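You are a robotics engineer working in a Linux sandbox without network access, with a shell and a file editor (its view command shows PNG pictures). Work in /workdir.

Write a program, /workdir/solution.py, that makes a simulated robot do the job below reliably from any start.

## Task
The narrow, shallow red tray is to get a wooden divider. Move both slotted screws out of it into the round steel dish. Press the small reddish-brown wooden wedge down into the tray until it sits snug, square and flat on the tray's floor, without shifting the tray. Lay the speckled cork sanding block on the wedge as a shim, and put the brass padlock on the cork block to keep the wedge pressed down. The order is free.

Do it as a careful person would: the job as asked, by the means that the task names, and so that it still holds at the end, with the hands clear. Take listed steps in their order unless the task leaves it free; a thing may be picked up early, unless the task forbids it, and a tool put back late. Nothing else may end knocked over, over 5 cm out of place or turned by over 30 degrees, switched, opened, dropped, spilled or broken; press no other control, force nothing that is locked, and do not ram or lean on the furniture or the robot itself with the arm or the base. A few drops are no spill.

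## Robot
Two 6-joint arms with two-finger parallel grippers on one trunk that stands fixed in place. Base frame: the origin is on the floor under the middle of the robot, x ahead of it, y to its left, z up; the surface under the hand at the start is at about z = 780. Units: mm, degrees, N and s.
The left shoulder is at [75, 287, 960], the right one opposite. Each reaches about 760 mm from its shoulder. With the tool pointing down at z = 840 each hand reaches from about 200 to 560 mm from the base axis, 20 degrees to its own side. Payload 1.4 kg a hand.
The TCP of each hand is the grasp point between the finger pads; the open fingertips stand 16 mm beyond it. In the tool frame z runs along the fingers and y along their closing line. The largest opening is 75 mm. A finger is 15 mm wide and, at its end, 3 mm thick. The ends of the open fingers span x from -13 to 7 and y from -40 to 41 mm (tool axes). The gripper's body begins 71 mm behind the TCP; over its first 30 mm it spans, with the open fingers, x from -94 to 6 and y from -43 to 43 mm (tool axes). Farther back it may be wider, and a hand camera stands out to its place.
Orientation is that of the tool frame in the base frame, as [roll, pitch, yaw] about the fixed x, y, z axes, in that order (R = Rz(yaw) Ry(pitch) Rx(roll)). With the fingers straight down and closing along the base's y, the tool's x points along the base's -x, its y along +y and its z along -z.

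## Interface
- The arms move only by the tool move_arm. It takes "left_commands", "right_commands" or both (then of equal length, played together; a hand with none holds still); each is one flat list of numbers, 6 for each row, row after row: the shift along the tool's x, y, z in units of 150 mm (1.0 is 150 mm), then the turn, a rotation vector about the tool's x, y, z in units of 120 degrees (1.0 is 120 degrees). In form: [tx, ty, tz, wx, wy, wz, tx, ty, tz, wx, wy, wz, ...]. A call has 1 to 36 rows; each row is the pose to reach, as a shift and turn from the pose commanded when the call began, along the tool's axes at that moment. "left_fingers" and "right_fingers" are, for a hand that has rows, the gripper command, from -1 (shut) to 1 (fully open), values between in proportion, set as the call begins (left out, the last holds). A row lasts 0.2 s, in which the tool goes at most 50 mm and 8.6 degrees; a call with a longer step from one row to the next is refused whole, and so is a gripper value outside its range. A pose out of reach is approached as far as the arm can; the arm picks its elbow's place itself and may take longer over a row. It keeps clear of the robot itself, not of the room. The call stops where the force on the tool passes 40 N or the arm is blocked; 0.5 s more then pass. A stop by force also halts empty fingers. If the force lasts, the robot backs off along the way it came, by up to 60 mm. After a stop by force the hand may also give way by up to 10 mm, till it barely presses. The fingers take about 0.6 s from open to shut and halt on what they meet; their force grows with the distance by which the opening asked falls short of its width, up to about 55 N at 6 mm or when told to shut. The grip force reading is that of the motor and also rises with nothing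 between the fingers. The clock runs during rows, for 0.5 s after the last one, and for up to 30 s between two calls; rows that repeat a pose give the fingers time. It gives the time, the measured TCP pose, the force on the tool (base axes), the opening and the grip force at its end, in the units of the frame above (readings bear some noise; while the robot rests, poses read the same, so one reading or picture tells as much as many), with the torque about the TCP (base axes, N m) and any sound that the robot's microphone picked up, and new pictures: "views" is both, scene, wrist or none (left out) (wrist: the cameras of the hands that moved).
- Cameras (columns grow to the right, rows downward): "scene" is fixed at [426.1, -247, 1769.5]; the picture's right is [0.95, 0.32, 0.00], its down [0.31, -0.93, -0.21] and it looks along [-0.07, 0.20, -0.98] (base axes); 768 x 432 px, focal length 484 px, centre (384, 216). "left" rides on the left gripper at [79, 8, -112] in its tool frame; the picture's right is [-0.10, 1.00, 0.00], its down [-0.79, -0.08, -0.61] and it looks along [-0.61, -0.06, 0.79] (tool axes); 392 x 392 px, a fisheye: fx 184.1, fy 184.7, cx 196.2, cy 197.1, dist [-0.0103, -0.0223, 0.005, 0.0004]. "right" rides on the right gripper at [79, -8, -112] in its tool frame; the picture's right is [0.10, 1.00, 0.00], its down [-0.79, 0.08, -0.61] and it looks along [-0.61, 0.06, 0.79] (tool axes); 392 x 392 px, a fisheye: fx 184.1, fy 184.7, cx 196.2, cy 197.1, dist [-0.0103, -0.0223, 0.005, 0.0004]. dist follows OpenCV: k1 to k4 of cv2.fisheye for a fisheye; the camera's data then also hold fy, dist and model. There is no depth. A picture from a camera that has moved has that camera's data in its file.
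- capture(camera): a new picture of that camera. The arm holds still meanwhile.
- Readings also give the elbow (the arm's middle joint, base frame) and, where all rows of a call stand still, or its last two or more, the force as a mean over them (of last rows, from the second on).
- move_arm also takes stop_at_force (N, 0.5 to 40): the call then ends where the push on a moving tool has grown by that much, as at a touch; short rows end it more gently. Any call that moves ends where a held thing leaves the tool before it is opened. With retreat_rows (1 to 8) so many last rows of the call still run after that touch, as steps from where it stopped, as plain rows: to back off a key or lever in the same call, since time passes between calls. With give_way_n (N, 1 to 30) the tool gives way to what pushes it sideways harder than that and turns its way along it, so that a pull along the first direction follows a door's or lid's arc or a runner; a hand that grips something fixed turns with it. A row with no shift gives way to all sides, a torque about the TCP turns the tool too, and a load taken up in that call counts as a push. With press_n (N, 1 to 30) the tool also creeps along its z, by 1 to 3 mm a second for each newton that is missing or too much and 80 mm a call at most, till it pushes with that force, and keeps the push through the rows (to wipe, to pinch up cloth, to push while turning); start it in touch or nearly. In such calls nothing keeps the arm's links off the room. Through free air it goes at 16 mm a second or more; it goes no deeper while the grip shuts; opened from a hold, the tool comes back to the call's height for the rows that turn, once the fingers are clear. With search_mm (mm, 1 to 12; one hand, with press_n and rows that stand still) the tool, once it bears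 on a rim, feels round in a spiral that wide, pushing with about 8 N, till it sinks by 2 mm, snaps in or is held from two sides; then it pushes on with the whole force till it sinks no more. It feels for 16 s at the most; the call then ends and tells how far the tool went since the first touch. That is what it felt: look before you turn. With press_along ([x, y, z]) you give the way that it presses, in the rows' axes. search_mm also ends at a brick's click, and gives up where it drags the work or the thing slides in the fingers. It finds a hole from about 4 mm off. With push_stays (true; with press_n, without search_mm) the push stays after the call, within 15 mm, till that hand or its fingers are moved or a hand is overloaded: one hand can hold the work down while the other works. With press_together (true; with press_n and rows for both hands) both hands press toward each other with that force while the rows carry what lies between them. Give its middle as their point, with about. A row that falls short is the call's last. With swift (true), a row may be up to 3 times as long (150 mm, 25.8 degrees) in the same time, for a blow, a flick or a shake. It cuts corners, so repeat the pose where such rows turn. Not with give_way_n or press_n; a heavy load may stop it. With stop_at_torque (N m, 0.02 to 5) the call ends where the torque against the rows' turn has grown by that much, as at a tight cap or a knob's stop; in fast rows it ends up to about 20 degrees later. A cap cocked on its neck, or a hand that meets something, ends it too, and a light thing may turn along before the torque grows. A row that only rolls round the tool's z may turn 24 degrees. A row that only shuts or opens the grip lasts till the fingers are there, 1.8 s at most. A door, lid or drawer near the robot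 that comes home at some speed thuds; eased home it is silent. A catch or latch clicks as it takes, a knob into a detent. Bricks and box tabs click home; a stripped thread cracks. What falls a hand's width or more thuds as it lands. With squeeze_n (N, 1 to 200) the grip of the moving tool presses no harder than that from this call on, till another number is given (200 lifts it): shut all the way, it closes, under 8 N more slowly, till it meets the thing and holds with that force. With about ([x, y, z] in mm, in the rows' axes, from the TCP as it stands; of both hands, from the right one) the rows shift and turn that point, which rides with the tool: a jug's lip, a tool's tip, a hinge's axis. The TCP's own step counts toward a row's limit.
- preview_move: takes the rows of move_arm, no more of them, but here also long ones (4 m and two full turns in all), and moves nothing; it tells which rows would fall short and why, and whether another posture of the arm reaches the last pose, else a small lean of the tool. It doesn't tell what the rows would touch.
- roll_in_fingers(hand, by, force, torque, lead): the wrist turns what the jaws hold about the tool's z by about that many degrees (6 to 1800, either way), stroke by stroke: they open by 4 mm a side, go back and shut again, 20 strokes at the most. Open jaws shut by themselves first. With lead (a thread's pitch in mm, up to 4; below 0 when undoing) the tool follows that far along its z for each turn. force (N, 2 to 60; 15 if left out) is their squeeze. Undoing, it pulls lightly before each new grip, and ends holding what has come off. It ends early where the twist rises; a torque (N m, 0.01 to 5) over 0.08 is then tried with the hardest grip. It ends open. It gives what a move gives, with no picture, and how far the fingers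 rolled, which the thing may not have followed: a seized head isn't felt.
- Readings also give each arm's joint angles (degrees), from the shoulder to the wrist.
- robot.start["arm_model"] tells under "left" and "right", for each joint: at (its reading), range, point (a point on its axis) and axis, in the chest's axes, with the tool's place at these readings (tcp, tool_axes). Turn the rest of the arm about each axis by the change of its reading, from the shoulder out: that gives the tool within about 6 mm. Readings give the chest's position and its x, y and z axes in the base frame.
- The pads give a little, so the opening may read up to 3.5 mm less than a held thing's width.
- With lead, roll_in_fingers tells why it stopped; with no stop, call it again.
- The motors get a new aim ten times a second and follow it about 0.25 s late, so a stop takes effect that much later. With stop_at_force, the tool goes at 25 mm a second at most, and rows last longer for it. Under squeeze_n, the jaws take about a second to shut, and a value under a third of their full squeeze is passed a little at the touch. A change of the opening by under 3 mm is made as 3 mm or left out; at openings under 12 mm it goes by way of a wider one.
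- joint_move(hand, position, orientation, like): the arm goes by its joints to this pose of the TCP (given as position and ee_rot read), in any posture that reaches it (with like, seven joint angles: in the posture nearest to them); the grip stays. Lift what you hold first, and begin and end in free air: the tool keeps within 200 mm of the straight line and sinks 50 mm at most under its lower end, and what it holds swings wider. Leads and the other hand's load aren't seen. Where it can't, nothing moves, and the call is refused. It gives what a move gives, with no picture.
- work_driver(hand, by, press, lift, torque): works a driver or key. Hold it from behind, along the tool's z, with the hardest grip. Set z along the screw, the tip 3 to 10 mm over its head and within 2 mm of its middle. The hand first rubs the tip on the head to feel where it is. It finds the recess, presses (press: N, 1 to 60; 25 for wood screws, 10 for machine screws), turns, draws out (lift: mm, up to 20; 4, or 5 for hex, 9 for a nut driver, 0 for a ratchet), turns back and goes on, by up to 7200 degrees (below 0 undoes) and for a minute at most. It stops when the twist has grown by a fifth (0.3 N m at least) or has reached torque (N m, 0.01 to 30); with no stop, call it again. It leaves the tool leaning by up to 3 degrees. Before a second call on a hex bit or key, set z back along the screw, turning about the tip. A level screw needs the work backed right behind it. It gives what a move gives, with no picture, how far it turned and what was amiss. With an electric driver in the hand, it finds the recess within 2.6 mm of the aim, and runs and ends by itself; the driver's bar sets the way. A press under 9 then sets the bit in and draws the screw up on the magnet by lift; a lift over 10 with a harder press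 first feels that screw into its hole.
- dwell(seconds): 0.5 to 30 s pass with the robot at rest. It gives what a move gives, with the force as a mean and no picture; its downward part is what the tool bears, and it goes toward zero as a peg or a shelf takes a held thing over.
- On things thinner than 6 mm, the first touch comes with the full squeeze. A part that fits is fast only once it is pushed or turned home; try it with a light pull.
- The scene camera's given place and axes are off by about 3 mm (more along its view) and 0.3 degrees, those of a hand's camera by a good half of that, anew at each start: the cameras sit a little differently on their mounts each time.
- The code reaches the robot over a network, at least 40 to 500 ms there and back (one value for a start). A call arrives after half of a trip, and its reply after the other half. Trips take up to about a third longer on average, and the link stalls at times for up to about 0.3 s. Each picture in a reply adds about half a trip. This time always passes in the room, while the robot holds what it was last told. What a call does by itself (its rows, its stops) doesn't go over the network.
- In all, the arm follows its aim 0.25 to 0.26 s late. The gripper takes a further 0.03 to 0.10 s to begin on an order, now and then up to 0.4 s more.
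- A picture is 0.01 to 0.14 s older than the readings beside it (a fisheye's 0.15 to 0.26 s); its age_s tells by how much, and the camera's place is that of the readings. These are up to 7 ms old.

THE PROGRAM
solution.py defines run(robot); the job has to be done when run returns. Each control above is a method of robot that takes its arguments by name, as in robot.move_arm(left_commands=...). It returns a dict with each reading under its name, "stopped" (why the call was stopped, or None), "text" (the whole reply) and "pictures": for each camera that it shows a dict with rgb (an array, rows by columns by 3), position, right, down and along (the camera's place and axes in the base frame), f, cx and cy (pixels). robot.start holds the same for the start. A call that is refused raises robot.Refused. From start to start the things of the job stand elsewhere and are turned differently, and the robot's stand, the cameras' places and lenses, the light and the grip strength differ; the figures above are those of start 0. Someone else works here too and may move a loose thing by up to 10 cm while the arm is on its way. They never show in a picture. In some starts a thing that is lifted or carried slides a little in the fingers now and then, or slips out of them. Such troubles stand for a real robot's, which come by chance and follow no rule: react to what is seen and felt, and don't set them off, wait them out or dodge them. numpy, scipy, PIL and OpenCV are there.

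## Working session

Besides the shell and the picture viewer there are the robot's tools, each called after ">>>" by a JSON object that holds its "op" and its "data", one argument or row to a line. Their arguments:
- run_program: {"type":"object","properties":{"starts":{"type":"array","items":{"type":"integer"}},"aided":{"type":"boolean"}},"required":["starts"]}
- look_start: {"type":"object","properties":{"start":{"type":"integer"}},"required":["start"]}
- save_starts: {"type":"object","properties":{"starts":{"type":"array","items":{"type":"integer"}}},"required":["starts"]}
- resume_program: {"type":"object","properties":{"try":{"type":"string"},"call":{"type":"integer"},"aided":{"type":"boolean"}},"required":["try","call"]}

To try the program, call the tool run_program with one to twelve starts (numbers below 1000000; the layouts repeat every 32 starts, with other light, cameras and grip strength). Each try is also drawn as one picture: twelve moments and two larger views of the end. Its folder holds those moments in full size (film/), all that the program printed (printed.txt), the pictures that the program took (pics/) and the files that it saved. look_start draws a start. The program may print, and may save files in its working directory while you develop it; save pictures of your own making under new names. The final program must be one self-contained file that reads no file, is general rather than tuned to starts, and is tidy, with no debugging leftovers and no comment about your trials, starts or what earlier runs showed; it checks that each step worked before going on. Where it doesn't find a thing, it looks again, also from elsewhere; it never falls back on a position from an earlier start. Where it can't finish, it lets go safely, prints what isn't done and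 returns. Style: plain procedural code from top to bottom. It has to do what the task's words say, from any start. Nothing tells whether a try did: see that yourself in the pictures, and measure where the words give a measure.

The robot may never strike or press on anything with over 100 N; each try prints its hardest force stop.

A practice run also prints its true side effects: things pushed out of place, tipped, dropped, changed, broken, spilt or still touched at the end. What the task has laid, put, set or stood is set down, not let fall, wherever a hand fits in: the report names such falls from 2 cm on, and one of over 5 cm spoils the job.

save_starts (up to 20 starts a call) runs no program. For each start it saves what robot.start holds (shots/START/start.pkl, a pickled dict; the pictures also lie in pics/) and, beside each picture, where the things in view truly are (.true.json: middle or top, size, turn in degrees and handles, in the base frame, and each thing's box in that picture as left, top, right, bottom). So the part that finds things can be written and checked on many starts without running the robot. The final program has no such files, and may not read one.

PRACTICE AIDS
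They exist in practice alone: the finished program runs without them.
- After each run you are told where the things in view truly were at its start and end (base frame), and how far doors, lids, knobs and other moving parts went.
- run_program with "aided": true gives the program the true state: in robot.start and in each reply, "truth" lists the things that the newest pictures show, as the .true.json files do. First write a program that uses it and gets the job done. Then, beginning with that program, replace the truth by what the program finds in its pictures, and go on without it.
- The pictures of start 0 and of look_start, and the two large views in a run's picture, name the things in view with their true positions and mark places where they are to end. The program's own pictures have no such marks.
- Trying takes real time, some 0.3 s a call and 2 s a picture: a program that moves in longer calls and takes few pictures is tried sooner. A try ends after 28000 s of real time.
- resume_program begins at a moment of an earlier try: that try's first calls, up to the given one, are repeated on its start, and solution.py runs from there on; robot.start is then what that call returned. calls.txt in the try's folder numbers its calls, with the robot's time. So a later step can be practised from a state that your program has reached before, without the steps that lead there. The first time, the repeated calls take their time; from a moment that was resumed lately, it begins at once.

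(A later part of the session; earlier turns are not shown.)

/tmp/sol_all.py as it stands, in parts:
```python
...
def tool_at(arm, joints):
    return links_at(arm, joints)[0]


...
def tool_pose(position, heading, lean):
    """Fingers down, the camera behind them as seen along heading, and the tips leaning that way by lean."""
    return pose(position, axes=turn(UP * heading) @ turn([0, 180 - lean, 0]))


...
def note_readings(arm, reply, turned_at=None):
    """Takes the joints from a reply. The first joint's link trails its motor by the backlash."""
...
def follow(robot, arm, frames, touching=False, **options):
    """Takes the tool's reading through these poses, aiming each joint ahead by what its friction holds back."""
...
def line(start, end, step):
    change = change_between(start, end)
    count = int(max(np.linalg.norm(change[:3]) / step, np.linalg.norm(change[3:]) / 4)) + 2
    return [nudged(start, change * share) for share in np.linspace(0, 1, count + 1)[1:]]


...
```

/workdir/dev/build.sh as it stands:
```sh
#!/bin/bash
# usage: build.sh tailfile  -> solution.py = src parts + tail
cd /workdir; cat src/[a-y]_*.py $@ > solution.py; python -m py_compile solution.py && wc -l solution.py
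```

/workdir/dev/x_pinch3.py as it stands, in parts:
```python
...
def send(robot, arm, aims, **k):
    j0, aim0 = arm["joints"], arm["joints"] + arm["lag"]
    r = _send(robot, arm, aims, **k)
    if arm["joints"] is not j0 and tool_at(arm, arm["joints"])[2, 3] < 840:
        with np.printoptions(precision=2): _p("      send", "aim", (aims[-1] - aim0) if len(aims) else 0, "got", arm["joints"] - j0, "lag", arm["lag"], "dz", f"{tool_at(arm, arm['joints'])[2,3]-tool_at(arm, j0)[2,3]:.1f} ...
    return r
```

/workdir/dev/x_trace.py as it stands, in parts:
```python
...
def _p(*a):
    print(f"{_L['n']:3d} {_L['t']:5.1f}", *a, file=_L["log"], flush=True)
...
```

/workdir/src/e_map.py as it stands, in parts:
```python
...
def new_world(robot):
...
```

```bash
cd /workdir/dev; ./pin 023; cd ../runs; cat 023_*/log.txt | grep -B6 -E "miss sunk" | grep -E "send|sunk|screw 0" | cut -c1-190 | head -48
```

```text
023_start21/log.txt: 81 224.3 NOPLAN none found
0 l0 x- y- z- op17 - - lost t? 3@134
0 l0 x- y- z- op17 - - lost t? 3@91
0 l0 x-0.1 y-0.4 z-0.9 op17 3.5 3.5 held t0 8@51
0 l10 x-0.0 y-0.4 z-0.6 op17 8.6 8.6 held t0 8@92
0 l10 x-0.3 y0.5 z-2.1 op17 8.7 8.7 held t1 3@30
0 l18 x-0.4 y0.3 z0.1 op17 8.7 8.7 held t0 3@100
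0 l18 x-0.9 y0.1 z-0.3 op17 0.0 17.2 dropped t1 46@112
0 l24 x-1.4 y1.1 z-1.5 op17 8.6 8.6 held t0 3@82
0 l35 x-0.8 y-0.6 z-1.4 op17 8.2 8.2 held t0 21@62
0 l35 x-1.1 y1.6 z-2.2 op17 0.0 16.9 dropped t8 21@80
15 l18 x-0.6 y0.7 z-0.4 op20 8.7 8.7 held t0 3@112
15 l24 x-0.6 y1.5 z-2.8 op20 0.0 20.1 dropped t1 46@134
15 l24 x0.1 y0.7 z-0.2 op20 0.0 20.1 dropped t0 46@70
15 l30 x-1.2 y-0.2 z-0.2 op20 0.0 20.1 dropped t0 46@101
15 l30 x0.2 y-1.0 z-1.4 op20 0.0 20.1 dropped t2 46@123
15 l35 x-0.8 y0.7 z-1.7 op20 0.0 20.1 dropped t5 46@80
30 l39 x-0.9 y0.7 z-1.1 op23 8.0 8.0 held t0 21@42
30 l43 x-0.8 y0.1 z-2.1 op23 0.0 23.1 dropped t1 46@145
165 l18 x- y- z- op20 - - lost t? 8@135
180 l0 x-2.3 y-1.1 z-1.6 op17 8.3 8.3 held t0 8@31
180 l10 x-0.1 y-0.2 z4.3 op17 0.0 17.2 dropped t0 46@48
180 l10 x-1.2 y0.2 z-0.8 op17 3.5 3.5 held t0 8@72
180 l10 x-1.8 y-0.3 z-2.1 op17 8.6 8.6 held t2 3@70
180 l10 x0.3 y0.3 z-3.1 op17 0.0 17.2 dropped t1 46@90
180 l18 x-0.1 y0.5 z0.3 op17 3.2 3.2 held t0 3@51
180 l24 x-1.4 y-0.8 z-1.5 op17 0.0 17.2 dropped t0 46@59

      4 -1.0 held op28 t0
      1 -1.0 held op28 t1
     17 1.0 held op28 t0
      1 1.0 held op28 t2
      1 1.0 lost op28 t?
 18  63.0   miss take screw 0 [-0.6  0.8  0.6  0.4  0.1  0.2] elbow 54
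 19  64.9       send aim [ 0.    0.04  0.02  0.06 -0.    0.  ] got [ 0.   -0.02  0.05 -0.14  0.01  0.03] lag [-0.    0.91  0.19 -0.18  0.53  0.05] dz 0.1
 19  64.9   miss sunk [-0.5  0.8  0.2  0.4  0.   0.1] elbow 55
 39 115.5   miss take screw 0 [ 0.2  0.3  1.7 -0.  -0.  -0. ] elbow 48
 40 117.3       send aim [0.   0.1  0.06 0.15 0.04 0.  ] got [ 0.    0.13  0.07 -0.12  0.08  0.01] lag [-0.01  0.97  0.32 -0.01  0.3  -0.09] dz -1.5
 40 117.3   miss sunk [-0.2  0.3  0.3 -0.   0.   0. ] elbow 48
 76 212.9   miss take screw 0 [ 0.3  1.3  1.7  0.3 -0.   0.1] elbow 48
 77 214.8       send aim [0.   0.11 0.06 0.15 0.02 0.  ] got [ 0.    0.    0.63 -0.45  0.08 -0.15] lag [-0.06  1.05 -0.28  0.32 -0.11 -0.17] dz -3.0
 77 214.8   miss sunk [-0.9  1.8 -1.1  0.3  0.2  0.2] elbow 49
 27  80.1   miss take screw 0 [-0.9  0.5  0.9 -0.1  0.6  0.1] elbow 49
 28  81.8       send aim [ 0.    0.09  0.05  0.01  0.01 -0.  ] got [ 0.    0.07  0.01 -0.28 -0.03 -0.01] lag [ 0.22  0.82  0.23 -0.27  0.32 -0.31] dz -0.6
 28  81.8   miss sunk [-0.1  0.9  0.3  0.   0.4  0.1] elbow 49
 79 214.9   miss take screw 0 [-0.2  0.6  1.9  0.4  0.2 -0.1] elbow 57
 80 216.6       send aim [ 0.    0.14  0.09  0.15  0.03 -0.  ] got [ 0.07  0.19  0.31 -0.2   0.11 -0.07] lag [0.34 0.89 0.1  0.03 0.54 0.24] dz -3.1
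 80 216.6   miss sunk [-1.8  0.7 -1.   0.1  0.5  0. ] elbow 57
109 299.2   miss take screw 0 [ 0.2 -0.2  2.  -0.3  0.1 -0. ] elbow 67
110 300.9       send aim [0.   0.18 0.11 0.1  0.05 0.  ] got [ 0.    0.05  0.43 -0.39 -0.06 -0.02] lag [-0.    1.02 -0.01  0.08  0.24 -0.  ] dz -2.1
110 300.9   miss sunk [-0.8 -0.4 -0.3 -0.4  0.2  0. ] elbow 68
122 335.9   miss take screw 0 [0.2 0.3 0.9 0.1 0.1 0.1] elbow 55
123 337.6       send aim [ 0.    0.07  0.04  0.07  0.01 -0.  ] got [ 0.    0.06  0.38 -0.34 -0.02 -0.02] lag [-0.    0.9  -0.03  0.1   0.49  0.07] dz -2.2
123 337.6   miss sunk [-0.5 -0.  -1.5  0.1  0.3  0. ] elbow 56
141 391.5   miss take screw 0 [-0.5  0.4  1.4 -0.1  0.1 -0.2] elbow 49
142 393.2       send aim [ 0.    0.12  0.07  0.08  0.01 -0.  ] got [ 0.   -0.12  0.91 -0.69 -0.02 -0.03] lag [-0.37  1.19 -0.55  0.46 -0.4  -0.4 ] dz -3.0
142 393.2   miss sunk [-2.  -0.1 -1.7 -0.2  0.2 -0.2] elbow 50
 44 131.0   miss take screw 0 [ 0.2 -0.6  0.7 -0.1 -0.  -0.1] elbow 49
 45 133.0       send aim [ 0.    0.07  0.04 -0.01  0.    0.  ] got [ 0.   -0.13  0.27 -0.13  0.01  0.07] lag [ 0.02 -0.58  0.08 -0.13  0.16 -0.05] dz -0.1
 45 133.0   miss sunk [-0.3 -0.7  0.5 -0.1 -0.  -0.2] elbow 49
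 55 162.6   miss take screw 0 [ 0.6  0.4  2.   0.1  0.1 -0.3] elbow 66
 56 164.6       send aim [ 0.    0.18  0.11  0.09 -0.08  0.01] got [ 0.01 -0.09  0.98 -0.77 -0.03 -0.04] lag [ 0.04  1.15 -0.56  0.45  0.17 -0.14] dz -3.4
 56 164.6   miss sunk [-1.5 -0.3 -1.4  0.1  0.2 -0.3] elbow 67
130 382.0   miss take screw 0 [-0.   1.2  1.6  0.   0.4  0.2] elbow 58
131 383.9       send aim [0.   0.14 0.08 0.1  0.02 0.  ] got [ 0.   -0.04  0.46 -0.49 -0.07 -0.05] lag [-0.06  1.06 -0.08  0.14 -0.04 -0.16] dz -1.5
131 383.9   miss sunk [-0.3  1.3  0.2  0.   0.3  0.2] elbow 59
141 412.0   miss take screw 0 [ 0.9  0.3  1.   0.2 -0.1  0.1] elbow 79
142 414.0       send aim [0.   0.06 0.04 0.11 0.   0.  ] got [ 0.03  0.07  0.16 -0.13  0.03  0.01] lag [ 0.3   0.84  0.26  0.11  0.16 -0.28] dz -1.3
142 414.0   miss sunk [ 0.1  0.2 -0.3  0.1 -0.   0.1] elbow 79
 16  55.9   miss take screw 0 [-0.1 -0.6  1.  -0.1  0.2  0.1] elbow 65
 17  57.8       send aim [ 0.    0.09  0.05  0.06 -0.01  0.  ] got [ 0.    0.01  0.35 -0.36 -0.01 -0.03] lag [-0.08  0.92 -0.03  0.05  0.19 -0.08] dz -1.5
 17  57.8   miss sunk [-0.6 -0.6 -0.4 -0.1  0.2  0.1] elbow 66
 28  88.0   miss take screw 0 [-1.1  1.5  0.7 -0.3 -0.2  0. ] elbow 55
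 29  89.8       send aim [ 0.    0.07  0.03 -0.02  0.04 -0.  ] got [-0.04 -0.    0.1  -0.18 -0.06 -0.04] lag [-0.47  0.98  0.24 -0.08  0.02 -0.13] dz -0.4
 29  89.8   miss sunk [-1.1  1.4  0.3 -0.3 -0.4  0.1] elbow 55
 37 110.4   miss take screw 0 [ 1.3  0.   2.2  0.1 -0.1 -0. ] elbow 62
 38 112.2       send aim [ 0.    0.19  0.11  0.14 -0.01  0.  ] got [ 0.   -0.06  0.52 -0.36 -0.01 -0.02] lag [-0.    1.2  -0.05  0.22  0.24 -0.22] dz -1.8
 38 112.2   miss sunk [ 0.3 -0.2  0.5  0.1 -0.   0. ] elbow 63
 58 171.7   miss take screw 0 [ 1.   0.   1.4  0.2 -0.1 -0.2] elbow 63
 59 173.5       send aim [ 0.    0.12  0.07  0.09 -0.01  0.  ] got [ 0.03  0.11  0.09  0.21  0.29 -0.24] lag [ 0.3   0.87  0.35 -0.33  0.02 -0.11] dz -1.5
 59 173.5   miss sunk [-0.4 -1.2 -0.2 -0.2  0.2 -0. ] elbow 63
```

```bash
cd /workdir/runs; cat 023_*/log.txt | grep -B2 "GRIP" | grep -E "send aim 0|miss" | cut -c1-150 | head -40; grep -n -B14 -A3 "^142 393.2   miss sunk" 023_start3/log.txt | cut -c1-200
```

```text
 10  42.7   miss take screw 0 [-1.9  0.4 -0.9  0.3  0.3 -0. ] elbow 40
 11  45.2       send aim 0 got [ 0.01 -0.02  0.12 -0.2   0.1   0.01] lag [ 0.35 -0.86  0.09 -0.1   0.15  0.04] dz -0.1
 19  64.9   miss sunk [-0.5  0.8  0.2  0.4  0.   0.1] elbow 55
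 20  67.4       send aim 0 got [ 0.    0.21  0.18 -0.13  0.63 -0.  ] lag [-0.    0.7   0.01 -0.04 -0.09  0.05] dz -2.9
 28  86.7   miss take screw 0 [-1.5 -0.2 -1.9  0.1  0.3 -0.3] elbow 44
 29  89.1       send aim 0 got [ 0.   -0.01  0.16 -0.33 -0.14  0.08] lag [0.1  0.77 0.09 0.04 0.19 0.14] dz -0.1
 40 117.3   miss sunk [-0.2  0.3  0.3 -0.   0.   0. ] elbow 48
 41 119.5       send aim 0 got [ 0.    0.1   0.04  0.1   0.03 -0.08] lag [-0.01  0.87  0.28 -0.11  0.28 -0.01] dz -1.4
 48 138.7   miss take screw 0 [-0.5 -0.2 -1.3  0.3  0.1 -0.1] elbow 35
 49 141.1       send aim 0 got [ 0.   -0.08  0.42 -0.23  0.15  0.17] lag [ 0.02  0.93 -0.17 -0.04  0.18 -0.02] dz -1.3
 60 169.4   miss take screw 0 [-0.5 -0.6 -0.7 -0.   0.1  0. ] elbow 56
 61 171.5       send aim 0 got [ 0.   -0.26  0.73 -0.67 -0.05 -0.03] lag [-0.03 -0.61 -0.42  0.44 -0.02 -0.15] dz -0.6
 77 214.8   miss sunk [-0.9  1.8 -1.1  0.3  0.2  0.2] elbow 49
 78 216.9       send aim 0 got [ 0.    0.15 -0.03 -0.1  -0.08 -0.12] lag [-0.06  0.9  -0.25  0.42 -0.03 -0.05] dz -1.1
  7  26.4   miss take screw 0 [ 0.3  0.7 -0.4 -0.1  0.2  0.1] elbow 54
  8  28.8       send aim 0 got [ 0.    0.14  0.57 -0.61  0.02  0.02] lag [-0.    0.64 -0.28  0.39  0.23 -0.02] dz -3.5
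 15  45.5   miss take screw 0 [-0.9 -0.2 -0.4 -0.1  0.4  0. ] elbow 50
 16  48.0       send aim 0 got [ 0.    0.07 -0.04  0.08  0.13  0.11] lag [-0.37  0.74  0.27 -0.4  -0.11 -0.31] dz -0.5
 28  81.8   miss sunk [-0.1  0.9  0.3  0.   0.4  0.1] elbow 49
 29  83.5       send aim 0 got [ 0.05 -0.05  0.67 -0.66  0.29 -0.03] lag [ 0.16  0.87 -0.44  0.39  0.03 -0.28] dz -2.5
 37 102.7   miss take screw 0 [-1.8  0.5 -2.6 -0.1  0.1  0. ] elbow 62
 38 105.0       send aim 0 got [-0.04 -0.31 -0.15  0.35 -0.06  0.04] lag [-0.41 -0.6   0.37 -0.53 -0.27 -0.1 ] dz 3.1
 49 133.3   miss take screw 0 [-0.9  0.  -0.6 -0.   0.2  0.1] elbow 57
 50 135.1       send aim 0 got [ 0.   -0.12  0.02 -0.05  0.02  0.02] lag [-0.01 -0.76  0.23 -0.28  0.37 -0.01] dz 0.9
 57 153.2   miss take screw 0 [-0.8 -0.4 -1.   0.   0.3  0.1] elbow 50
 58 155.3       send aim 0 got [ 0.   -0.07  0.25 -0.26  0.08 -0.08] lag [ 0.32  0.88 -0.   -0.03  0.31 -0.05] dz -0.4
 68 181.9   miss take screw 0 [-2.4 -1.  -2.1 -0.3  0.9 -0. ] elbow 60
 69 183.8       send aim 0 got [ 0.   -0.01  0.02 -0.2  -0.02 -0.22] lag [ 0.01  0.64  0.08 -0.34 -0.23 -0.09] dz -0.0
 80 216.6   miss sunk [-1.8  0.7 -1.   0.1  0.5  0. ] elbow 57
 81 218.3       send aim 0 got [ 0.02  0.15 -0.2   0.22  0.23  0.01] lag [ 0.32  0.74  0.3  -0.19  0.31  0.23] dz -0.6
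 98 268.9   miss take screw 0 [-0.3 -0.2  0.1  0.1  0.2 -0. ] elbow 50
 99 270.4       send aim 0 got [ 0.04  0.09 -0.19  0.2  -0.01 -0.06] lag [ 0.31  0.75  0.45 -0.49  0.23  0.28] dz 0.0
110 300.9   miss sunk [-0.8 -0.4 -0.3 -0.4  0.2  0. ] elbow 68
111 302.8       send aim 0 got [ 0.   -0.01  0.03 -0.03  0.    0.02] lag [-0.    1.02 -0.04  0.11  0.24 -0.02] dz -0.1
123 337.6   miss sunk [-0.5 -0.  -1.5  0.1  0.3  0. ] elbow 56
124 340.0       send aim 0 got [ 0.   -0.03  0.49 -0.55  0.12  0.02] lag [-0.    0.93 -0.52  0.64  0.37  0.05] dz -1.7
142 393.2   miss sunk [-2.  -0.1 -1.7 -0.2  0.2 -0.2] elbow 50
143 395.8       send aim 0 got [ 0.    0.47 -0.65  0.47 -0.22 -0.22] lag [-0.37  0.71  0.11 -0.01 -0.17 -0.18] dz -1.2
  7  27.0   miss take screw 0 [-2.7 -0.4 -1.8  0.1 -0.   0.2] elbow 63
  8  29.7       send aim 0 got [ 0.    0.49 -0.19 -0.01 -0.12 -0.04] lag [-0.1   0.29  0.37 -0.14 -0.1  -0.07] dz -3.1
520-139 386.8   miss take screw 18 [-0.1  0.5 39.9  0.3 -0.1 -0. ] elbow 41
521-140 389.6       send aim [ 0.02  1.76  6.55 -8.02  0.01 -0.23] got [ 0.13  1.97  5.44 -7.13  0.55 -0.05] lag [ 0.24  0.59  0.83 -0.57 -0.06  0.05] dz -39.9
522-140 389.6     fit chi 2 [ 0.1  0.5  0.4  0.   0.1 -0.1] tra1.00/43 dis1.00/17
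523-140 389.6    look 117 r [ 551.  -115.3  824.9] gap 39.0 F [-0.1 -0.3  1. ] tra[ 3.4 -3.3 -0.  -0.4] dis[ 2.3 -6.5 -0.   0.1]
524-140 389.6    screw 0.98 [ 553.8 -114.8  790.5]
525-140 389.6   miss take screw 18 [ 0.7  0.4  0.6 -0.3  0.  -0.1] elbow 46
526-140 389.6   miss take screw 0 [ 0.7  0.4 19.1 -0.3  0.  -0.1] elbow 46
527-141 391.5       send aim [-0.68  0.79  3.   -3.9  -0.62 -0.45] got [ 0.    0.63  2.92 -3.67 -0.15  0.08] lag [-0.37  1.    0.38 -0.49 -0.44 -0.42] dz -17.5
528-141 391.5     fit chi 0 [-0.1  0.1 -0.1 -0.   0.1 -0. ] tra1.00/41 dis1.00/16
529-141 391.5    look 118 r [ 549.8 -115.3  807.3] gap 27.0 F [-2.3 -0.6  1.9] tra[ 3.4 -3.2  0.  -0.5] dis[ 2.2 -6.6 -0.   0.4]
530-141 391.5   miss take screw 0 [-0.5  0.4  1.4 -0.1  0.1 -0.2] elbow 49
531-142 393.2       send aim [ 0.    0.12  0.07  0.08  0.01 -0.  ] got [ 0.   -0.12  0.91 -0.69 -0.02 -0.03] lag [-0.37  1.19 -0.55  0.46 -0.4  -0.4 ] dz -3.0
532-142 393.2     fit chi 0 [ 0.   0.  -0.2 -0.   0.1 -0.1] tra1.00/40 dis1.00/16
533-142 393.2    look 119 r [ 548.3 -115.9  804.2] gap 27.0 F [0.9 0.4 1.3] tra[ 3.4 -3.2  0.  -0.5] dis[ 2.2 -6.7 -0.  -0.2]
534:142 393.2   miss sunk [-2.  -0.1 -1.7 -0.2  0.2 -0.2] elbow 50
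535-143 395.8       send aim 0 got [ 0.    0.47 -0.65  0.47 -0.22 -0.22] lag [-0.37  0.71  0.11 -0.01 -0.17 -0.18] dz -1.2
536-143 395.8  GRIP gap 3.6
537-144 397.5       send aim [ 0.37 -2.86 -2.65  3.76  0.17  0.18] got [ 0.   -1.16 -2.48  3.44  0.03  0.  ] lag [ 0.   -0.99 -0.06  0.31 -0.03 -0.  ] dz 20.1
```

```bash
cd /workdir; cat > dev/x_zero.py <<'EOF'
def _zero_run(robot):
    world = new_world(robot); arm = world["arms"]["right"]
    def show(tag, rep):
        j0 = arm["joints"]; note_readings(arm, rep)
        with np.printoptions(precision=2): _p(tag, arm["joints"] - j0, tool_at(arm, arm["joints"])[:3, 3] - tool_at(arm, j0)[:3, 3])
    for mode in range(6):
        follow(robot, arm, line(tool_at(arm, arm["joints"]), tool_pose([540, -120, 900], 20, 18), 20))
        follow(robot, arm, line(tool_at(arm, arm["joints"]), tool_pose([540, -120, 880], 20, 18), 7))
        for k in range(6):
            if mode == 0: show("dwell", robot.dwell(seconds=1.5))
            if mode == 1: show("zero1", robot.move_arm(right_commands=[0.0] * 6, views="none"))
            if mode == 2: show("zero8", robot.move_arm(right_commands=[0.0] * 48, views="none"))
            if mode == 3: show("fing1", robot.move_arm(right_commands=[0.0] * 6, right_fingers=-1 if k % 2 == 0 else -0.5, views="none"))
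            if mode == 4: show("fing2", robot.move_arm(right_commands=[0.0] * 12, right_fingers=-1 if k % 2 == 0 else -0.5, squeeze_n=12, views="none"))
            if mode == 5: show("send ", send(robot, {**arm}, []))
_run = _zero_run
EOF
dev/build.sh dev/x_trace.py dev/x_zero.py
```

```text
1805 solution.py
```

>>> {"op": "run_program", "data": {
  "starts": [3],
  "aided": true
}}

```text
start 3: the program ran to its end; ended at 74 s after 48 calls; force stops 0; side effects: none; picture: runs/024_start3/film.png
truly, at the start (base frame, mm): slotted screw middle [507.0, -127.0, 791.0], turned 17.0 degrees; steel dish middle [479.0, 55.0, 790.0], turned -174.0 degrees; slotted screw middle [550.0, -114.0, 791.0], turned 17.0 degrees; wood offcut middle [314.0, -205.0, 789.0], turned 88.0 degrees; screw tray top [526.0, -121.0, 784.0], turned 17.0 degrees; sanding block middle [418.0, -268.0, 795.0], turned 35.0 degrees; padlock middle [363.0, -24.0, 787.0], turned -142.0 degrees; stay nut middle [458.0, 53.0, 788.0], turned -174.0 degrees; stay nut middle [492.0, 38.0, 788.0], turned -149.0 degrees; stay nut middle [487.0, 74.0, 788.0], turned -124.0 degrees; red screw tray middle [526.0, -121.0, 786.0], turned 17.0 degrees; middle bench drawer middle [440.0, 10.0, 650.0], slid to 0.0 (shut 0.0, open 328.0); hardwood block middle [640.0, -435.0, 805.0], turned -177.0 degrees; right bench drawer middle [440.0, -484.0, 650.0], slid to 0.0 (shut 0.0, open 328.0)
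truly, at the end (base frame, mm): slotted screw middle [507.0, -127.0, 791.0], turned 17.0 degrees; steel dish middle [479.0, 55.0, 790.0], turned -174.0 degrees; slotted screw middle [550.0, -114.0, 791.0], turned 17.0 degrees; wood offcut middle [314.0, -205.0, 789.0], turned 88.0 degrees; screw tray top [526.0, -121.0, 784.0], turned 17.0 degrees; sanding block middle [418.0, -268.0, 795.0], turned 35.0 degrees; padlock middle [363.0, -24.0, 787.0], turned -142.0 degrees; red screw tray middle [526.0, -121.0, 786.0], turned 17.0 degrees; stay nut middle [492.0, 38.0, 788.0], turned -149.0 degrees; stay nut middle [458.0, 53.0, 788.0], turned -174.0 degrees; stay nut middle [487.0, 74.0, 788.0], turned -124.0 degrees; middle bench drawer middle [440.0, 10.0, 650.0], slid to 0.0 (shut 0.0, open 328.0); hardwood block middle [640.0, -435.0, 805.0], turned -177.0 degrees; key plate middle [760.0, -395.0, 782.0], turned -168.0 degrees; near latch rod of the blue locker door middle [662.0, 212.0, 793.0], slid to 0.0 (shut 0.0, open 16.0); key plate middle [815.0, -395.0, 782.0], turned -133.0 degrees
truly, parts that move: middle bench drawer slides from 0 (shut) to 328 (open) mm: 0 at the start, 0 to 0 on the way, 0 at the end; right bench drawer slides from 0 (shut) to 328 (open) mm: 0 at the start, 0 to 0 on the way, 0 at the end; near latch rod of the blue locker door slides from 0 (shut) to 16 (open) mm: 0 at the start, 0 to 0 on the way, 0 at the end
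calls 48 t 73.7
```

```bash
cd /workdir/runs; cat 024_*/log.txt
```

```text
  3   8.0 dwell [ 0.    0.   -0.02  0.02  0.    0.  ] [ 0.  -0.   0.1]
  4  10.1 dwell [0. 0. 0. 0. 0. 0.] [0. 0. 0.]
  5  12.2 dwell [ 0.    0.   -0.02  0.02  0.    0.  ] [-0.   0.   0.1]
  6  14.2 dwell [ 0.   -0.03  0.04 -0.01 -0.03 -0.09] [-0.1  0.   0.1]
  7  16.3 dwell [0. 0. 0. 0. 0. 0.] [0. 0. 0.]
  8  18.4 dwell [ 0.01  0.01 -0.05  0.03  0.    0.01] [0.  0.1 0.1]
 11  22.5 zero1 [ 0.   -0.03  0.08 -0.05  0.    0.  ] [-0.09 -0.03 -0.1 ]
 12  23.3 zero1 [0. 0. 0. 0. 0. 0.] [0. 0. 0.]
 13  24.1 zero1 [0. 0. 0. 0. 0. 0.] [0. 0. 0.]
 14  24.9 zero1 [ 0.    0.    0.02 -0.02  0.    0.  ] [ 0.   0.  -0.1]
 15  25.7 zero1 [0. 0. 0. 0. 0. 0.] [0. 0. 0.]
 16  26.4 zero1 [0. 0. 0. 0. 0. 0.] [0. 0. 0.]
 19  32.0 zero8 [0. 0. 0. 0. 0. 0.] [0. 0. 0.]
 20  34.2 zero8 [ 0.   -0.   -0.02  0.02  0.    0.  ] [-0.   0.   0.1]
 21  36.4 zero8 [ 0.   -0.15  0.26 -0.21  0.    0.  ] [ 0.  -0.   0.1]
 22  38.5 zero8 [ 0.   -0.   -0.02  0.02  0.    0.  ] [0.  0.  0.1]
 23  40.7 zero8 [ 0.   -0.   -0.02  0.02  0.    0.  ] [0.  0.  0.1]
 24  42.9 zero8 [ 0.   -0.   -0.02  0.02  0.    0.  ] [-0.  -0.   0.1]
 27  47.5 fing1 [ 0.   -0.24 -0.32  0.16 -0.22 -0.08] [0.74 0.9  3.6 ]
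 28  48.5 fing1 [ 0.   -0.02  0.33 -0.2   0.12  0.07] [-0.36 -0.45 -1.3 ]
 29  49.4 fing1 [ 0.   -0.02  0.05 -0.02 -0.01 -0.02] [-0.07 -0.02 -0.  ]
 30  50.4 fing1 [ 0.    0.02 -0.06  0.04 -0.   -0.01] [0.05 0.02 0.1 ]
 31  51.4 fing1 [0. 0. 0. 0. 0. 0.] [0. 0. 0.]
 32  52.4 fing1 [ 0.    0.02 -0.04  0.02 -0.   -0.01] [ 0.05  0.02 -0.  ]
 35  57.3 fing2 [ 0.   -0.31  0.61 -0.5   0.04 -0.2 ] [ 0.08 -0.25 -0.1 ]
 36  58.5 fing2 [ 0.   -0.08 -0.34  0.32 -0.11 -0.04] [0.07 0.34 2.2 ]
 37  60.3 fing2 [ 0.    0.01 -0.04  0.03  0.02  0.07] [ 0.03 -0.    0.1 ]
 38  61.5 fing2 [ 0.    0.01 -0.05  0.03  0.    0.01] [0.03 0.01 0.1 ]
 39  63.2 fing2 [ 0.   -0.09  0.28 -0.19 -0.   -0.01] [-0.24 -0.09 -0.5 ]
 40  64.4 fing2 [ 0.    0.01 -0.02  0.01  0.    0.01] [0.03 0.01 0.  ]
 43  68.8 send  [ 0.   -0.03  0.06 -0.03  0.    0.  ] [-0.09 -0.03  0.  ]
 44  69.8 send  [ 0.    0.    0.02 -0.02  0.    0.  ] [ 0.   0.  -0.1]
 45  70.8 send  [ 0.    0.    0.02 -0.02  0.    0.  ] [ 0.   0.  -0.1]
 46  71.7 send  [ 0.   -0.03  0.06 -0.03  0.    0.  ] [-0.09 -0.03 -0.  ]
 47  72.7 send  [ 0.    0.    0.02 -0.02  0.    0.  ] [-0.   0.  -0.1]
 48  73.7 send  [ 0.   -0.01  0.02 -0.01 -0.   -0.01] [-0.03 -0.01 -0.  ]
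 48  73.7 END
```

```bash
cd /workdir; cat > dev/x_zero.py <<'EOF'
def _zero_run(robot):
    world = new_world(robot); arm = world["arms"]["right"]
    def show(tag, rep):
        j0 = arm["joints"]; note_readings(arm, rep); arm["lag"] = arm["lag"] - (arm["joints"] - j0)
        with np.printoptions(precision=2): _p(tag, arm["joints"] - j0, tool_at(arm, arm["joints"])[:3, 3] - tool_at(arm, j0)[:3, 3], "lag", arm["lag"], arm["gap"])
    for mode in range(5):
      for rep in range(4):
        follow(robot, arm, line(tool_at(arm, arm["joints"]), tool_pose([540, -120, 900], 20, 18), 20), fingers=20)
        follow(robot, arm, line(tool_at(arm, arm["joints"]), tool_pose([540, -120, 860], 20, 18), 7))
        with np.printoptions(precision=2): _p("     at", tool_at(arm, arm["joints"])[:3, 3], arm["lag"])
        for k in range(3):
            if mode == 0: show("same ", robot.move_arm(right_commands=[0.0] * 6, right_fingers=20 / 37.5 - 1, views="none"))
            if mode == 1: show("shut ", robot.move_arm(right_commands=[0.0] * 6, right_fingers=-1 if k % 2 == 0 else -0.5, views="none"))
            if mode == 2: show("tiny ", robot.move_arm(right_commands=[0, 0, 0.05 / 150, 0, 0, 0], views="none"))
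            if mode == 3: show("1mm  ", robot.move_arm(right_commands=[0, 0, 1 / 150, 0, 0, 0], views="none"))
            if mode == 4: show("shut6", robot.move_arm(right_commands=[0.0] * 36, right_fingers=-1 if k % 2 == 0 else -0.5, views="none"))
_run = _zero_run
EOF
dev/build.sh dev/x_trace.py dev/x_zero.py
```

```text
1806 solution.py
```

>>> {"op": "run_program", "data": {
  "starts": [3]
}}

```text
start 3: the program ran to its end; ended at 150 s after 100 calls; force stops 0; side effects: none; picture: runs/025_start3/film.png
truly, at the start (base frame, mm): slotted screw middle [507.0, -127.0, 791.0], turned 17.0 degrees; steel dish middle [479.0, 55.0, 790.0], turned -174.0 degrees; slotted screw middle [550.0, -114.0, 791.0], turned 17.0 degrees; wood offcut middle [314.0, -205.0, 789.0], turned 88.0 degrees; screw tray top [526.0, -121.0, 784.0], turned 17.0 degrees; sanding block middle [418.0, -268.0, 795.0], turned 35.0 degrees; padlock middle [363.0, -24.0, 787.0], turned -142.0 degrees; stay nut middle [458.0, 53.0, 788.0], turned -174.0 degrees; stay nut middle [492.0, 38.0, 788.0], turned -149.0 degrees; stay nut middle [487.0, 74.0, 788.0], turned -124.0 degrees; red screw tray middle [526.0, -121.0, 786.0], turned 17.0 degrees; middle bench drawer middle [440.0, 10.0, 650.0], slid to 0.0 (shut 0.0, open 328.0); hardwood block middle [640.0, -435.0, 805.0], turned -177.0 degrees; right bench drawer middle [440.0, -484.0, 650.0], slid to 0.0 (shut 0.0, open 328.0)
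truly, at the end (base frame, mm): slotted screw middle [507.0, -127.0, 791.0], turned 17.0 degrees; steel dish middle [479.0, 55.0, 790.0], turned -174.0 degrees; slotted screw middle [550.0, -114.0, 791.0], turned 17.0 degrees; wood offcut middle [314.0, -205.0, 789.0], turned 88.0 degrees; screw tray top [526.0, -121.0, 784.0], turned 17.0 degrees; sanding block middle [418.0, -268.0, 795.0], turned 35.0 degrees; padlock middle [363.0, -24.0, 787.0], turned -142.0 degrees; red screw tray middle [526.0, -121.0, 786.0], turned 17.0 degrees; stay nut middle [492.0, 38.0, 788.0], turned -149.0 degrees; stay nut middle [458.0, 53.0, 788.0], turned -174.0 degrees; stay nut middle [487.0, 74.0, 788.0], turned -124.0 degrees; middle bench drawer middle [440.0, 10.0, 650.0], slid to 0.0 (shut 0.0, open 328.0); hardwood block middle [640.0, -435.0, 805.0], turned -177.0 degrees; key plate middle [760.0, -395.0, 782.0], turned -168.0 degrees; near latch rod of the blue locker door middle [662.0, 212.0, 793.0], slid to 0.0 (shut 0.0, open 16.0); key plate middle [815.0, -395.0, 782.0], turned -133.0 degrees
truly, parts that move: middle bench drawer slides from 0 (shut) to 328 (open) mm: 0 at the start, 0 to 0 on the way, 0 at the end; right bench drawer slides from 0 (shut) to 328 (open) mm: 0 at the start, 0 to 0 on the way, 0 at the end; near latch rod of the blue locker door slides from 0 (shut) to 16 (open) mm: 0 at the start, 0 to 0 on the way, 0 at the end
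calls 100 t 150.4
```

```bash
cd /workdir/runs; cat 025_*/log.txt | sed 's/  */ /g' | cut -d' ' -f3-
```

```text
6.6 at [ 538.7 -121.06 860.8 ] [-0.38 -0.83 0.2 -0.43 -0.03 -0.02]
7.4 same [-0.01 -0.01 0. 0.01 -0. -0.01] [ 0. -0.1 0.1] lag [-0.37 -0.82 0.2 -0.44 -0.03 -0.01] 19.8
8.1 same [0. 0. 0. 0. 0. 0.] [0. 0. 0.] lag [-0.37 -0.82 0.2 -0.44 -0.03 -0.01] 19.8
8.9 same [0. 0. 0. 0. 0. 0.] [0. 0. 0.] lag [-0.37 -0.82 0.2 -0.44 -0.03 -0.01] 19.8
12.9 at [ 538.12 -121.14 856.2 ] [ 0. 0.61 0.11 -0.3 0.02 -0.33]
13.7 same [0. 0. 0. 0. 0. 0.] [0. 0. 0.] lag [ 0. 0.61 0.11 -0.3 0.02 -0.33] 19.8
14.5 same [0. 0. 0. 0. 0. 0.] [0. 0. 0.] lag [ 0. 0.61 0.11 -0.3 0.02 -0.33] 19.8
15.3 same [0. 0. 0. 0. 0. 0.] [0. 0. 0.] lag [ 0. 0.61 0.11 -0.3 0.02 -0.33] 19.8
19.4 at [ 538.82 -121.19 859.4 ] [ 0. 0.82 0.21 -0.31 -0.08 -0.29]
20.2 same [ 0. 0.13 -0.26 0.22 -0. -0. ] [-0. 0. 0.] lag [ 0. 0.69 0.47 -0.53 -0.08 -0.29] 19.8
21.0 same [ 0. 0. 0.02 -0.02 0. 0. ] [ 0. 0. -0.1] lag [ 0. 0.69 0.45 -0.51 -0.08 -0.29] 19.8
21.8 same [ 0. 0. 0.02 -0.02 0. 0. ] [ 0. -0. -0.1] lag [ 0. 0.68 0.43 -0.49 -0.08 -0.29] 19.8
26.0 at [ 538.92 -120.84 856.5 ] [ 0. 0.61 0.14 -0.3 0. -0.02]
26.8 same [0. 0. 0. 0. 0. 0.] [0. 0. 0.] lag [ 0. 0.61 0.14 -0.3 0. -0.02] 19.8
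27.5 same [ 0. 0. 0.02 -0.02 0. 0. ] [ 0. 0. -0.1] lag [ 0. 0.61 0.12 -0.28 0. -0.02] 19.8
28.3 same [ 0. -0.03 0.06 -0.03 0. 0. ] [-0.09 -0.03 0. ] lag [ 0. 0.64 0.07 -0.26 0. -0.02] 19.8
32.7 at [ 539.16 -120.77 859.1 ] [ 0.05 0.76 0.19 -0.38 0.03 0.17]
33.7 shut [ 0. -0. 0.14 -0.14 0. 0.01] [-0.05 -0.02 -0.6 ] lag [ 0.05 0.77 0.05 -0.24 0.03 0.16] 0.0
34.7 shut [ 0. 0.11 -0.1 0.09 0.01 0.03] [-0.11 -0.04 -0.5 ] lag [ 0.05 0.66 0.15 -0.33 0.02 0.13] 19.0
35.7 shut [ 0. -0.09 0.49 -0.4 -0.1 0.01] [-0.47 0.13 -1.4 ] lag [ 0.05 0.75 -0.34 0.07 0.12 0.12] 0.0
39.9 at [ 539.04 -121.11 858.5 ] [ 0. 0.72 0.16 -0.4 -0.14 0.2 ]
40.8 shut [ 0. 0.02 0.02 -0.14 -0.13 0.21] [ 0.25 0.68 -0.2 ] lag [ 0. 0.7 0.14 -0.26 -0.01 -0.01] 0.0
41.8 shut [ 0. 0.07 0.08 0.05 0.09 -0.02] [-0.57 -0.51 -1. ] lag [ 0. 0.63 0.06 -0.31 -0.1 0.01] 19.0
42.8 shut [ 0. 0.04 -0.06 -0.08 -0.1 0.01] [0.42 0.46 0. ] lag [ 0. 0.59 0.12 -0.23 0. 0.01] 0.0
47.0 at [ 539.15 -120.77 858.5 ] [ 0.05 0.71 0.17 -0.4 -0.29 0.16]
48.0 shut [ 0. -0.08 0.16 -0.18 0.01 0.02] [0.16 0.05 0. ] lag [ 0.05 0.8 0.01 -0.22 -0.3 0.15] 0.0
48.9 shut [ 0. -0.01 0.04 -0.03 -0. -0.01] [-0.03 -0.01 -0.1 ] lag [ 0.05 0.81 -0.03 -0.19 -0.3 0.16] 19.0
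49.9 shut [ 0. 0. 0.02 -0.02 0. 0. ] [ 0. -0. -0.1] lag [ 0.05 0.8 -0.05 -0.17 -0.3 0.16] 0.0
54.1 at [ 539.93 -120.49 860.3 ] [ 0.05 0.84 0.26 -0.33 -0.28 0.17]
55.1 shut [ 0. -0.06 0.53 -0.46 -0.12 -0.06] [-0.41 0.17 -1.8 ] lag [ 0.05 0.9 -0.26 0.13 -0.16 0.23] 0.0
56.1 shut [ 0. -0.04 0.11 -0.08 -0. -0.01] [-0.12 -0.04 -0.2 ] lag [ 0.05 0.94 -0.37 0.21 -0.16 0.24] 19.0
57.1 shut [ 0. 0.14 -0.24 0.2 -0. -0. ] [-0. 0. -0.1] lag [ 0.05 0.8 -0.13 0. -0.16 0.24] 0.0
61.4 at [ 540.11 -120.12 860.2 ] [ 0.04 0.84 0.29 -0.28 -0.22 0.15]
62.2 tiny [ 0. 0.14 -0.24 0.21 -0. -0. ] [-0. 0. -0.1] lag [ 0.04 0.7 0.53 -0.48 -0.22 0.15] 19.9
63.0 tiny [ 0. 0. 0.02 -0.02 0. 0. ] [ 0. 0. -0.1] lag [ 0.04 0.7 0.51 -0.46 -0.22 0.15] 19.9
63.8 tiny [ 0. -0.03 0.06 -0.03 0. 0. ] [-0.09 -0.03 0. ] lag [ 0.04 0.73 0.46 -0.44 -0.22 0.15] 19.9
68.0 at [ 540.32 -120.62 858.7 ] [ 0.03 0.73 0.24 -0.3 0.17 0.27]
68.8 tiny [ 0. 0. 0.02 -0.02 0. 0. ] [ 0. -0. -0.1] lag [ 0.03 0.72 0.22 -0.28 0.17 0.27] 19.9
69.5 tiny [ 0. -0.01 0.59 -0.38 -0. -0. ] [-1.01 -0.37 -2.6 ] lag [ 0.03 0.73 -0.36 0.1 0.17 0.27] 19.9
70.3 tiny [ 0. 0.1 -0.15 0.15 -0. -0.01] [-0.12 -0.04 -0.2 ] lag [ 0.03 0.63 -0.22 -0.05 0.17 0.28] 19.9
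74.5 at [ 538.64 -120.93 858.5 ] [ 0. 0.74 0.17 -0.36 0.28 0.08]
75.3 tiny [ 0. 0. 0.02 -0.02 0. 0. ] [ 0. 0. -0.1] lag [ 0. 0.74 0.15 -0.34 0.28 0.08] 19.9
76.1 tiny [ 0. -0.01 0.09 -0.08 0. 0.01] [-0.05 -0.02 -0.3 ] lag [ 0. 0.75 0.06 -0.26 0.27 0.07] 19.9
76.9 tiny [ 0. -0.01 -0.02 0.03 0.01 0.02] [-0.02 -0.01 0.2 ] lag [ 0. 0.76 0.09 -0.3 0.26 0.05] 19.9
81.2 at [ 540.34 -120.31 860. ] [ 0. 0.84 0.31 -0.22 0.02 0.05]
82.0 tiny [ 0. 0. 0.02 -0.02 0. 0. ] [ 0. -0. -0.1] lag [ 0. 0.84 0.29 -0.2 0.02 0.05] 19.9
82.8 tiny [ 0. -0.03 0.07 -0.05 0. 0. ] [-0.09 -0.03 -0.1 ] lag [ 0. 0.87 0.21 -0.15 0.02 0.04] 19.9
83.6 tiny [ 0. 0. 0.02 -0.02 0. 0. ] [ 0. 0. -0.1] lag [ 0. 0.86 0.2 -0.13 0.02 0.04] 19.9
88.0 at [ 538.07 -121.15 856.6 ] [ 0. 0.64 0.11 -0.32 -0.01 -0.06]
88.8 1mm [0. 0. 0. 0. 0. 0.] [0. 0. 0.] lag [ 0. 0.64 0.11 -0.32 -0.01 -0.06] 19.9
89.5 1mm [ 0. -0.01 0.09 -0.19 -0. -0.02] [ 0.35 0.13 -0.3 ] lag [ 0. 0.64 0.02 -0.14 -0. -0.04] 19.9
90.3 1mm [ 0. -0.06 0.21 -0.45 0. -0.01] [ 0.98 0.36 -0.3 ] lag [ 0. 0.7 -0.19 0.32 -0. -0.03] 19.9
94.5 at [ 539.5 -120.61 856.1 ] [ 0. 0.57 0.16 -0.27 0.02 0.05]
95.3 1mm [ 0. -0.01 0.06 -0.05 0.03 0.09] [-0.03 -0.02 -0.2 ] lag [ 0. 0.58 0.1 -0.22 -0. -0.04] 19.9
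96.1 1mm [ 0. 0.05 -0.04 -0.21 0. 0.01] [ 0.92 0.34 -0.1 ] lag [ 0. 0.53 0.15 -0.02 -0.01 -0.04] 19.9
96.9 1mm [ 0. 0.12 -0.02 0.01 -0. -0.01] [-0.12 -0.04 -0.9 ] lag [ 0. 0.41 0.17 -0.02 -0.01 -0.04] 19.9
101.0 at [ 539.67 -120.55 859. ] [ 0. -1.05 0.26 -0.35 0.01 0.02]
101.8 1mm [ 0. 0.01 0.03 -0.24 0. 0. ] [ 0.8 0.29 -0.1 ] lag [ 0. -1.06 0.23 -0.11 0.01 0.02] 19.9
102.6 1mm [0. 0. 0. 0. 0. 0.] [0. 0. 0.] lag [ 0. -1.06 0.23 -0.11 0.01 0.02] 19.9
103.4 1mm [ 0. 0.11 -0.17 0.16 0. 0. ] [-0.09 -0.03 -0.2 ] lag [ 0. -1.17 0.4 -0.27 0.01 0.01] 19.9
107.6 at [ 540.24 -120.35 857.7 ] [ 0. -1.17 0.32 -0.22 0. -0. ]
108.3 1mm [ 0. -0.04 0.09 -0.06 -0. -0.01] [-0.12 -0.04 -0.1 ] lag [ 0. -1.13 0.23 -0.17 0. 0. ] 19.9
109.1 1mm [ 0. -0. 0.04 -0.14 -0. -0. ] [ 0.38 0.14 -0.1 ] lag [ 0. -1.13 0.19 -0.03 0. 0.01] 19.9
109.9 1mm [ 0. -0. -0.02 0.02 0. 0. ] [ 0. -0. 0.1] lag [ 0. -1.12 0.21 -0.05 0. 0.01] 19.9
113.9 at [ 541.03 -120.04 856.2 ] [ 0. -1.15 0.22 -0.2 -0.01 -0.06]
116.1 shut6 [ 0. 0.04 0.18 -0.22 0.1 0. ] [ 0.12 -0.26 -1.1 ] lag [ 0. -1.19 0.04 0.01 -0.12 -0.06] 0.0
118.1 shut6 [ 0. -0.1 0.22 -0.22 -0.18 0.06] [-0.1 0.57 -0.1 ] lag [ 0. -1.09 -0.18 0.24 0.06 -0.12] 19.0
120.0 shut6 [ 0. -0.03 0.09 -0.16 0. -0. ] [ 0.3 0.11 -0.1 ] lag [ 0. -1.06 -0.27 0.4 0.06 -0.12] 0.0
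124.2 at [ 538.63 -120.71 855.8 ] [ 0. 0.58 0.13 -0.27 0.35 -0.04]
126.2 shut6 [ 0. -0.01 0.11 -0.21 0.09 -0.02] [ 0.44 -0.15 -0.4 ] lag [ 0. 0.58 0.01 -0.06 0.25 -0.02] 0.0
128.2 shut6 [ 0. 0.05 0.1 0.06 -0.01 -0.04] [-0.73 -0.26 -0.9 ] lag [ 0. 0.53 -0.08 -0.12 0.27 0.02] 19.0
130.2 shut6 [ 0. 0.11 -0.29 0.07 0.1 -0.02] [0.86 0.01 0.4 ] lag [ 0. 0.42 0.21 -0.2 0.17 0.04] 0.0
134.3 at [ 539.63 -120.37 858.2 ] [ 0.05 0.73 0.23 -0.23 0.03 0.17]
136.3 shut6 [ 0. -0.02 0.05 -0.04 0. 0.01] [-0.05 -0.02 -0.1 ] lag [ 0.05 0.74 0.18 -0.2 0.02 0.15] 0.0
138.3 shut6 [ 0. -0.03 0.07 -0.05 0. 0. ] [-0.09 -0.03 -0.1 ] lag [ 0.05 0.77 0.11 -0.15 0.02 0.15] 19.0
140.3 shut6 [ 0. 0.11 -0.17 0.16 -0. 0. ] [-0.09 -0.03 -0.2 ] lag [ 0.05 0.66 0.28 -0.31 0.02 0.15] 0.0
144.5 at [ 538.93 -120.92 858.9 ] [ 0.02 0.76 0.18 -0.38 0.24 0.23]
146.4 shut6 [ 0. -0.02 0.07 -0.06 -0.04 0.18] [-0.15 0.23 -0.2 ] lag [ 0.02 0.77 0.11 -0.32 0.28 0.05] 0.0
148.4 shut6 [ 0. -0.02 0.09 -0.07 0. 0. ] [-0.09 -0.03 -0.2 ] lag [ 0.02 0.8 0.02 -0.25 0.28 0.05] 19.0
shut6 [ 0. 0. 0.02 -0.02 0. 0. ] [ 0. 0. -0.1] lag [ 0.02 0.8 -0. -0.23 0.28 0.05] 0.0
END
```

```bash
cd /workdir/dev; python t_est.py 023 | grep -v "est   0 true   0\|est 180 true 180"; cat t_tip.py
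```

```text
BAD est  77 true  78 ax    0 true-est f  0.2 s  0.3 lean 18 at   1, -1 0.96 0.94 46@109
BAD est  77 true  78 ax    0 true-est f -0.1 s -0.4 lean 35 at  18, -2 0.97 0.96 21@77
BAD est  77 true  78 ax   15 true-est f  0.1 s -0.4 lean 24 at   3,  4 0.95 0.97 46@131
BAD est  77 true  78 ax   15 true-est f -0.1 s -0.4 lean 30 at  45,  5 0.90 0.95 46@98
BAD est  77 true  78 ax   15 true-est f -0.4 s -0.0 lean 35 at  36,  8 0.92 0.93 46@77
BAD est  77 true  78 ax   15 true-est f -0.9 s  0.1 lean 30 at  44,  6 0.90 0.93 46@120
BAD est  77 true  78 ax   15 true-est f -0.9 s  0.7 lean 24 at  -3,  7 0.90 0.96 46@67
BAD est  77 true  78 ax   30 true-est f -1.4 s -0.1 lean 43 at  44,  7 0.94 0.91 46@142
BAD est  77 true  78 ax  180 true-est f  0.5 s -0.7 lean 10 at -30, 12 0.94 0.94 46@45
BAD est  77 true  78 ax  180 true-est f  1.1 s -0.1 lean 10 at  -6,  6 0.92 0.92 46@87
BAD est  77 true  78 ax  180 true-est f  1.1 s -0.4 lean 24 at -28, 13 0.89 0.73 46@56
ok  est  77 true  78 ax    0 true-est f  0.9 s  0.3 lean  0 at -23,  3 0.83 0.81 8@49
ok  est  77 true  78 ax    0 true-est f  0.9 s -0.6 lean 35 at  29, -1 0.96 0.96 21@60
ok  est  77 true  78 ax    0 true-est f -0.5 s -0.2 lean 18 at  23,  1 0.90 0.95 3@98
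ok  est  77 true  78 ax    0 true-est f -0.7 s -0.3 lean 24 at  36,  2 0.90 0.95 3@80
ok  est  77 true  78 ax    0 true-est f -0.7 s -0.6 lean 10 at -24, -5 0.96 0.92 8@90
ok  est  77 true  78 ax    0 true-est f -0.9 s  0.3 lean 10 at -14, -0 0.93 0.92 3@28
ok  est  77 true  78 ax   15 true-est f -0.4 s -0.6 lean 18 at -28, -4 0.55 0.72 3@110
ok  est  77 true  78 ax   30 true-est f -0.7 s -0.8 lean 39 at  15, -7 0.97 0.96 21@40
ok  est  77 true  78 ax  180 true-est f  0.1 s  0.4 lean  9 at -34,  0 0.95 0.95 3@68
ok  est  77 true  78 ax  180 true-est f  0.1 s -0.4 lean 18 at   4, 10 0.94 0.84 3@49
ok  est  77 true  78 ax  180 true-est f  1.0 s -0.3 lean 10 at -16,  1 0.94 0.94 8@70
ok  est  77 true  78 ax  180 true-est f -0.1 s  0.6 lean  0 at -33,-17 0.83 0.73 8@29
from lib import *
# larger crops round the fingertips: run, call numbers
run=sys.argv[1]; L=looks(run); ims=[]
for n in map(int,sys.argv[2:]):
    e=[e for e in L if e['n']==n][-1]; p=picture_of(e); v=S.lens_of(p,e['mount'])
    c=S.project(v,[0,0,14.]).astype(int); sl=np.s_[c[1]-45:c[1]+25,c[0]-35:c[0]+35]
    a=cv2.resize(p['rgb'][sl][:,:,::-1],None,fx=4,fy=4,interpolation=cv2.INTER_CUBIC)
    print(n,[(t['centre'],t['tilt']) for t in e['truth'] or [] if t['name']=='slotted screw'], e['gap'])
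    cv2.putText(a,str(n),(2,14),0,.5,(0,255,255),1); ims.append(a)
sheet(ims,min(len(ims),4))
```

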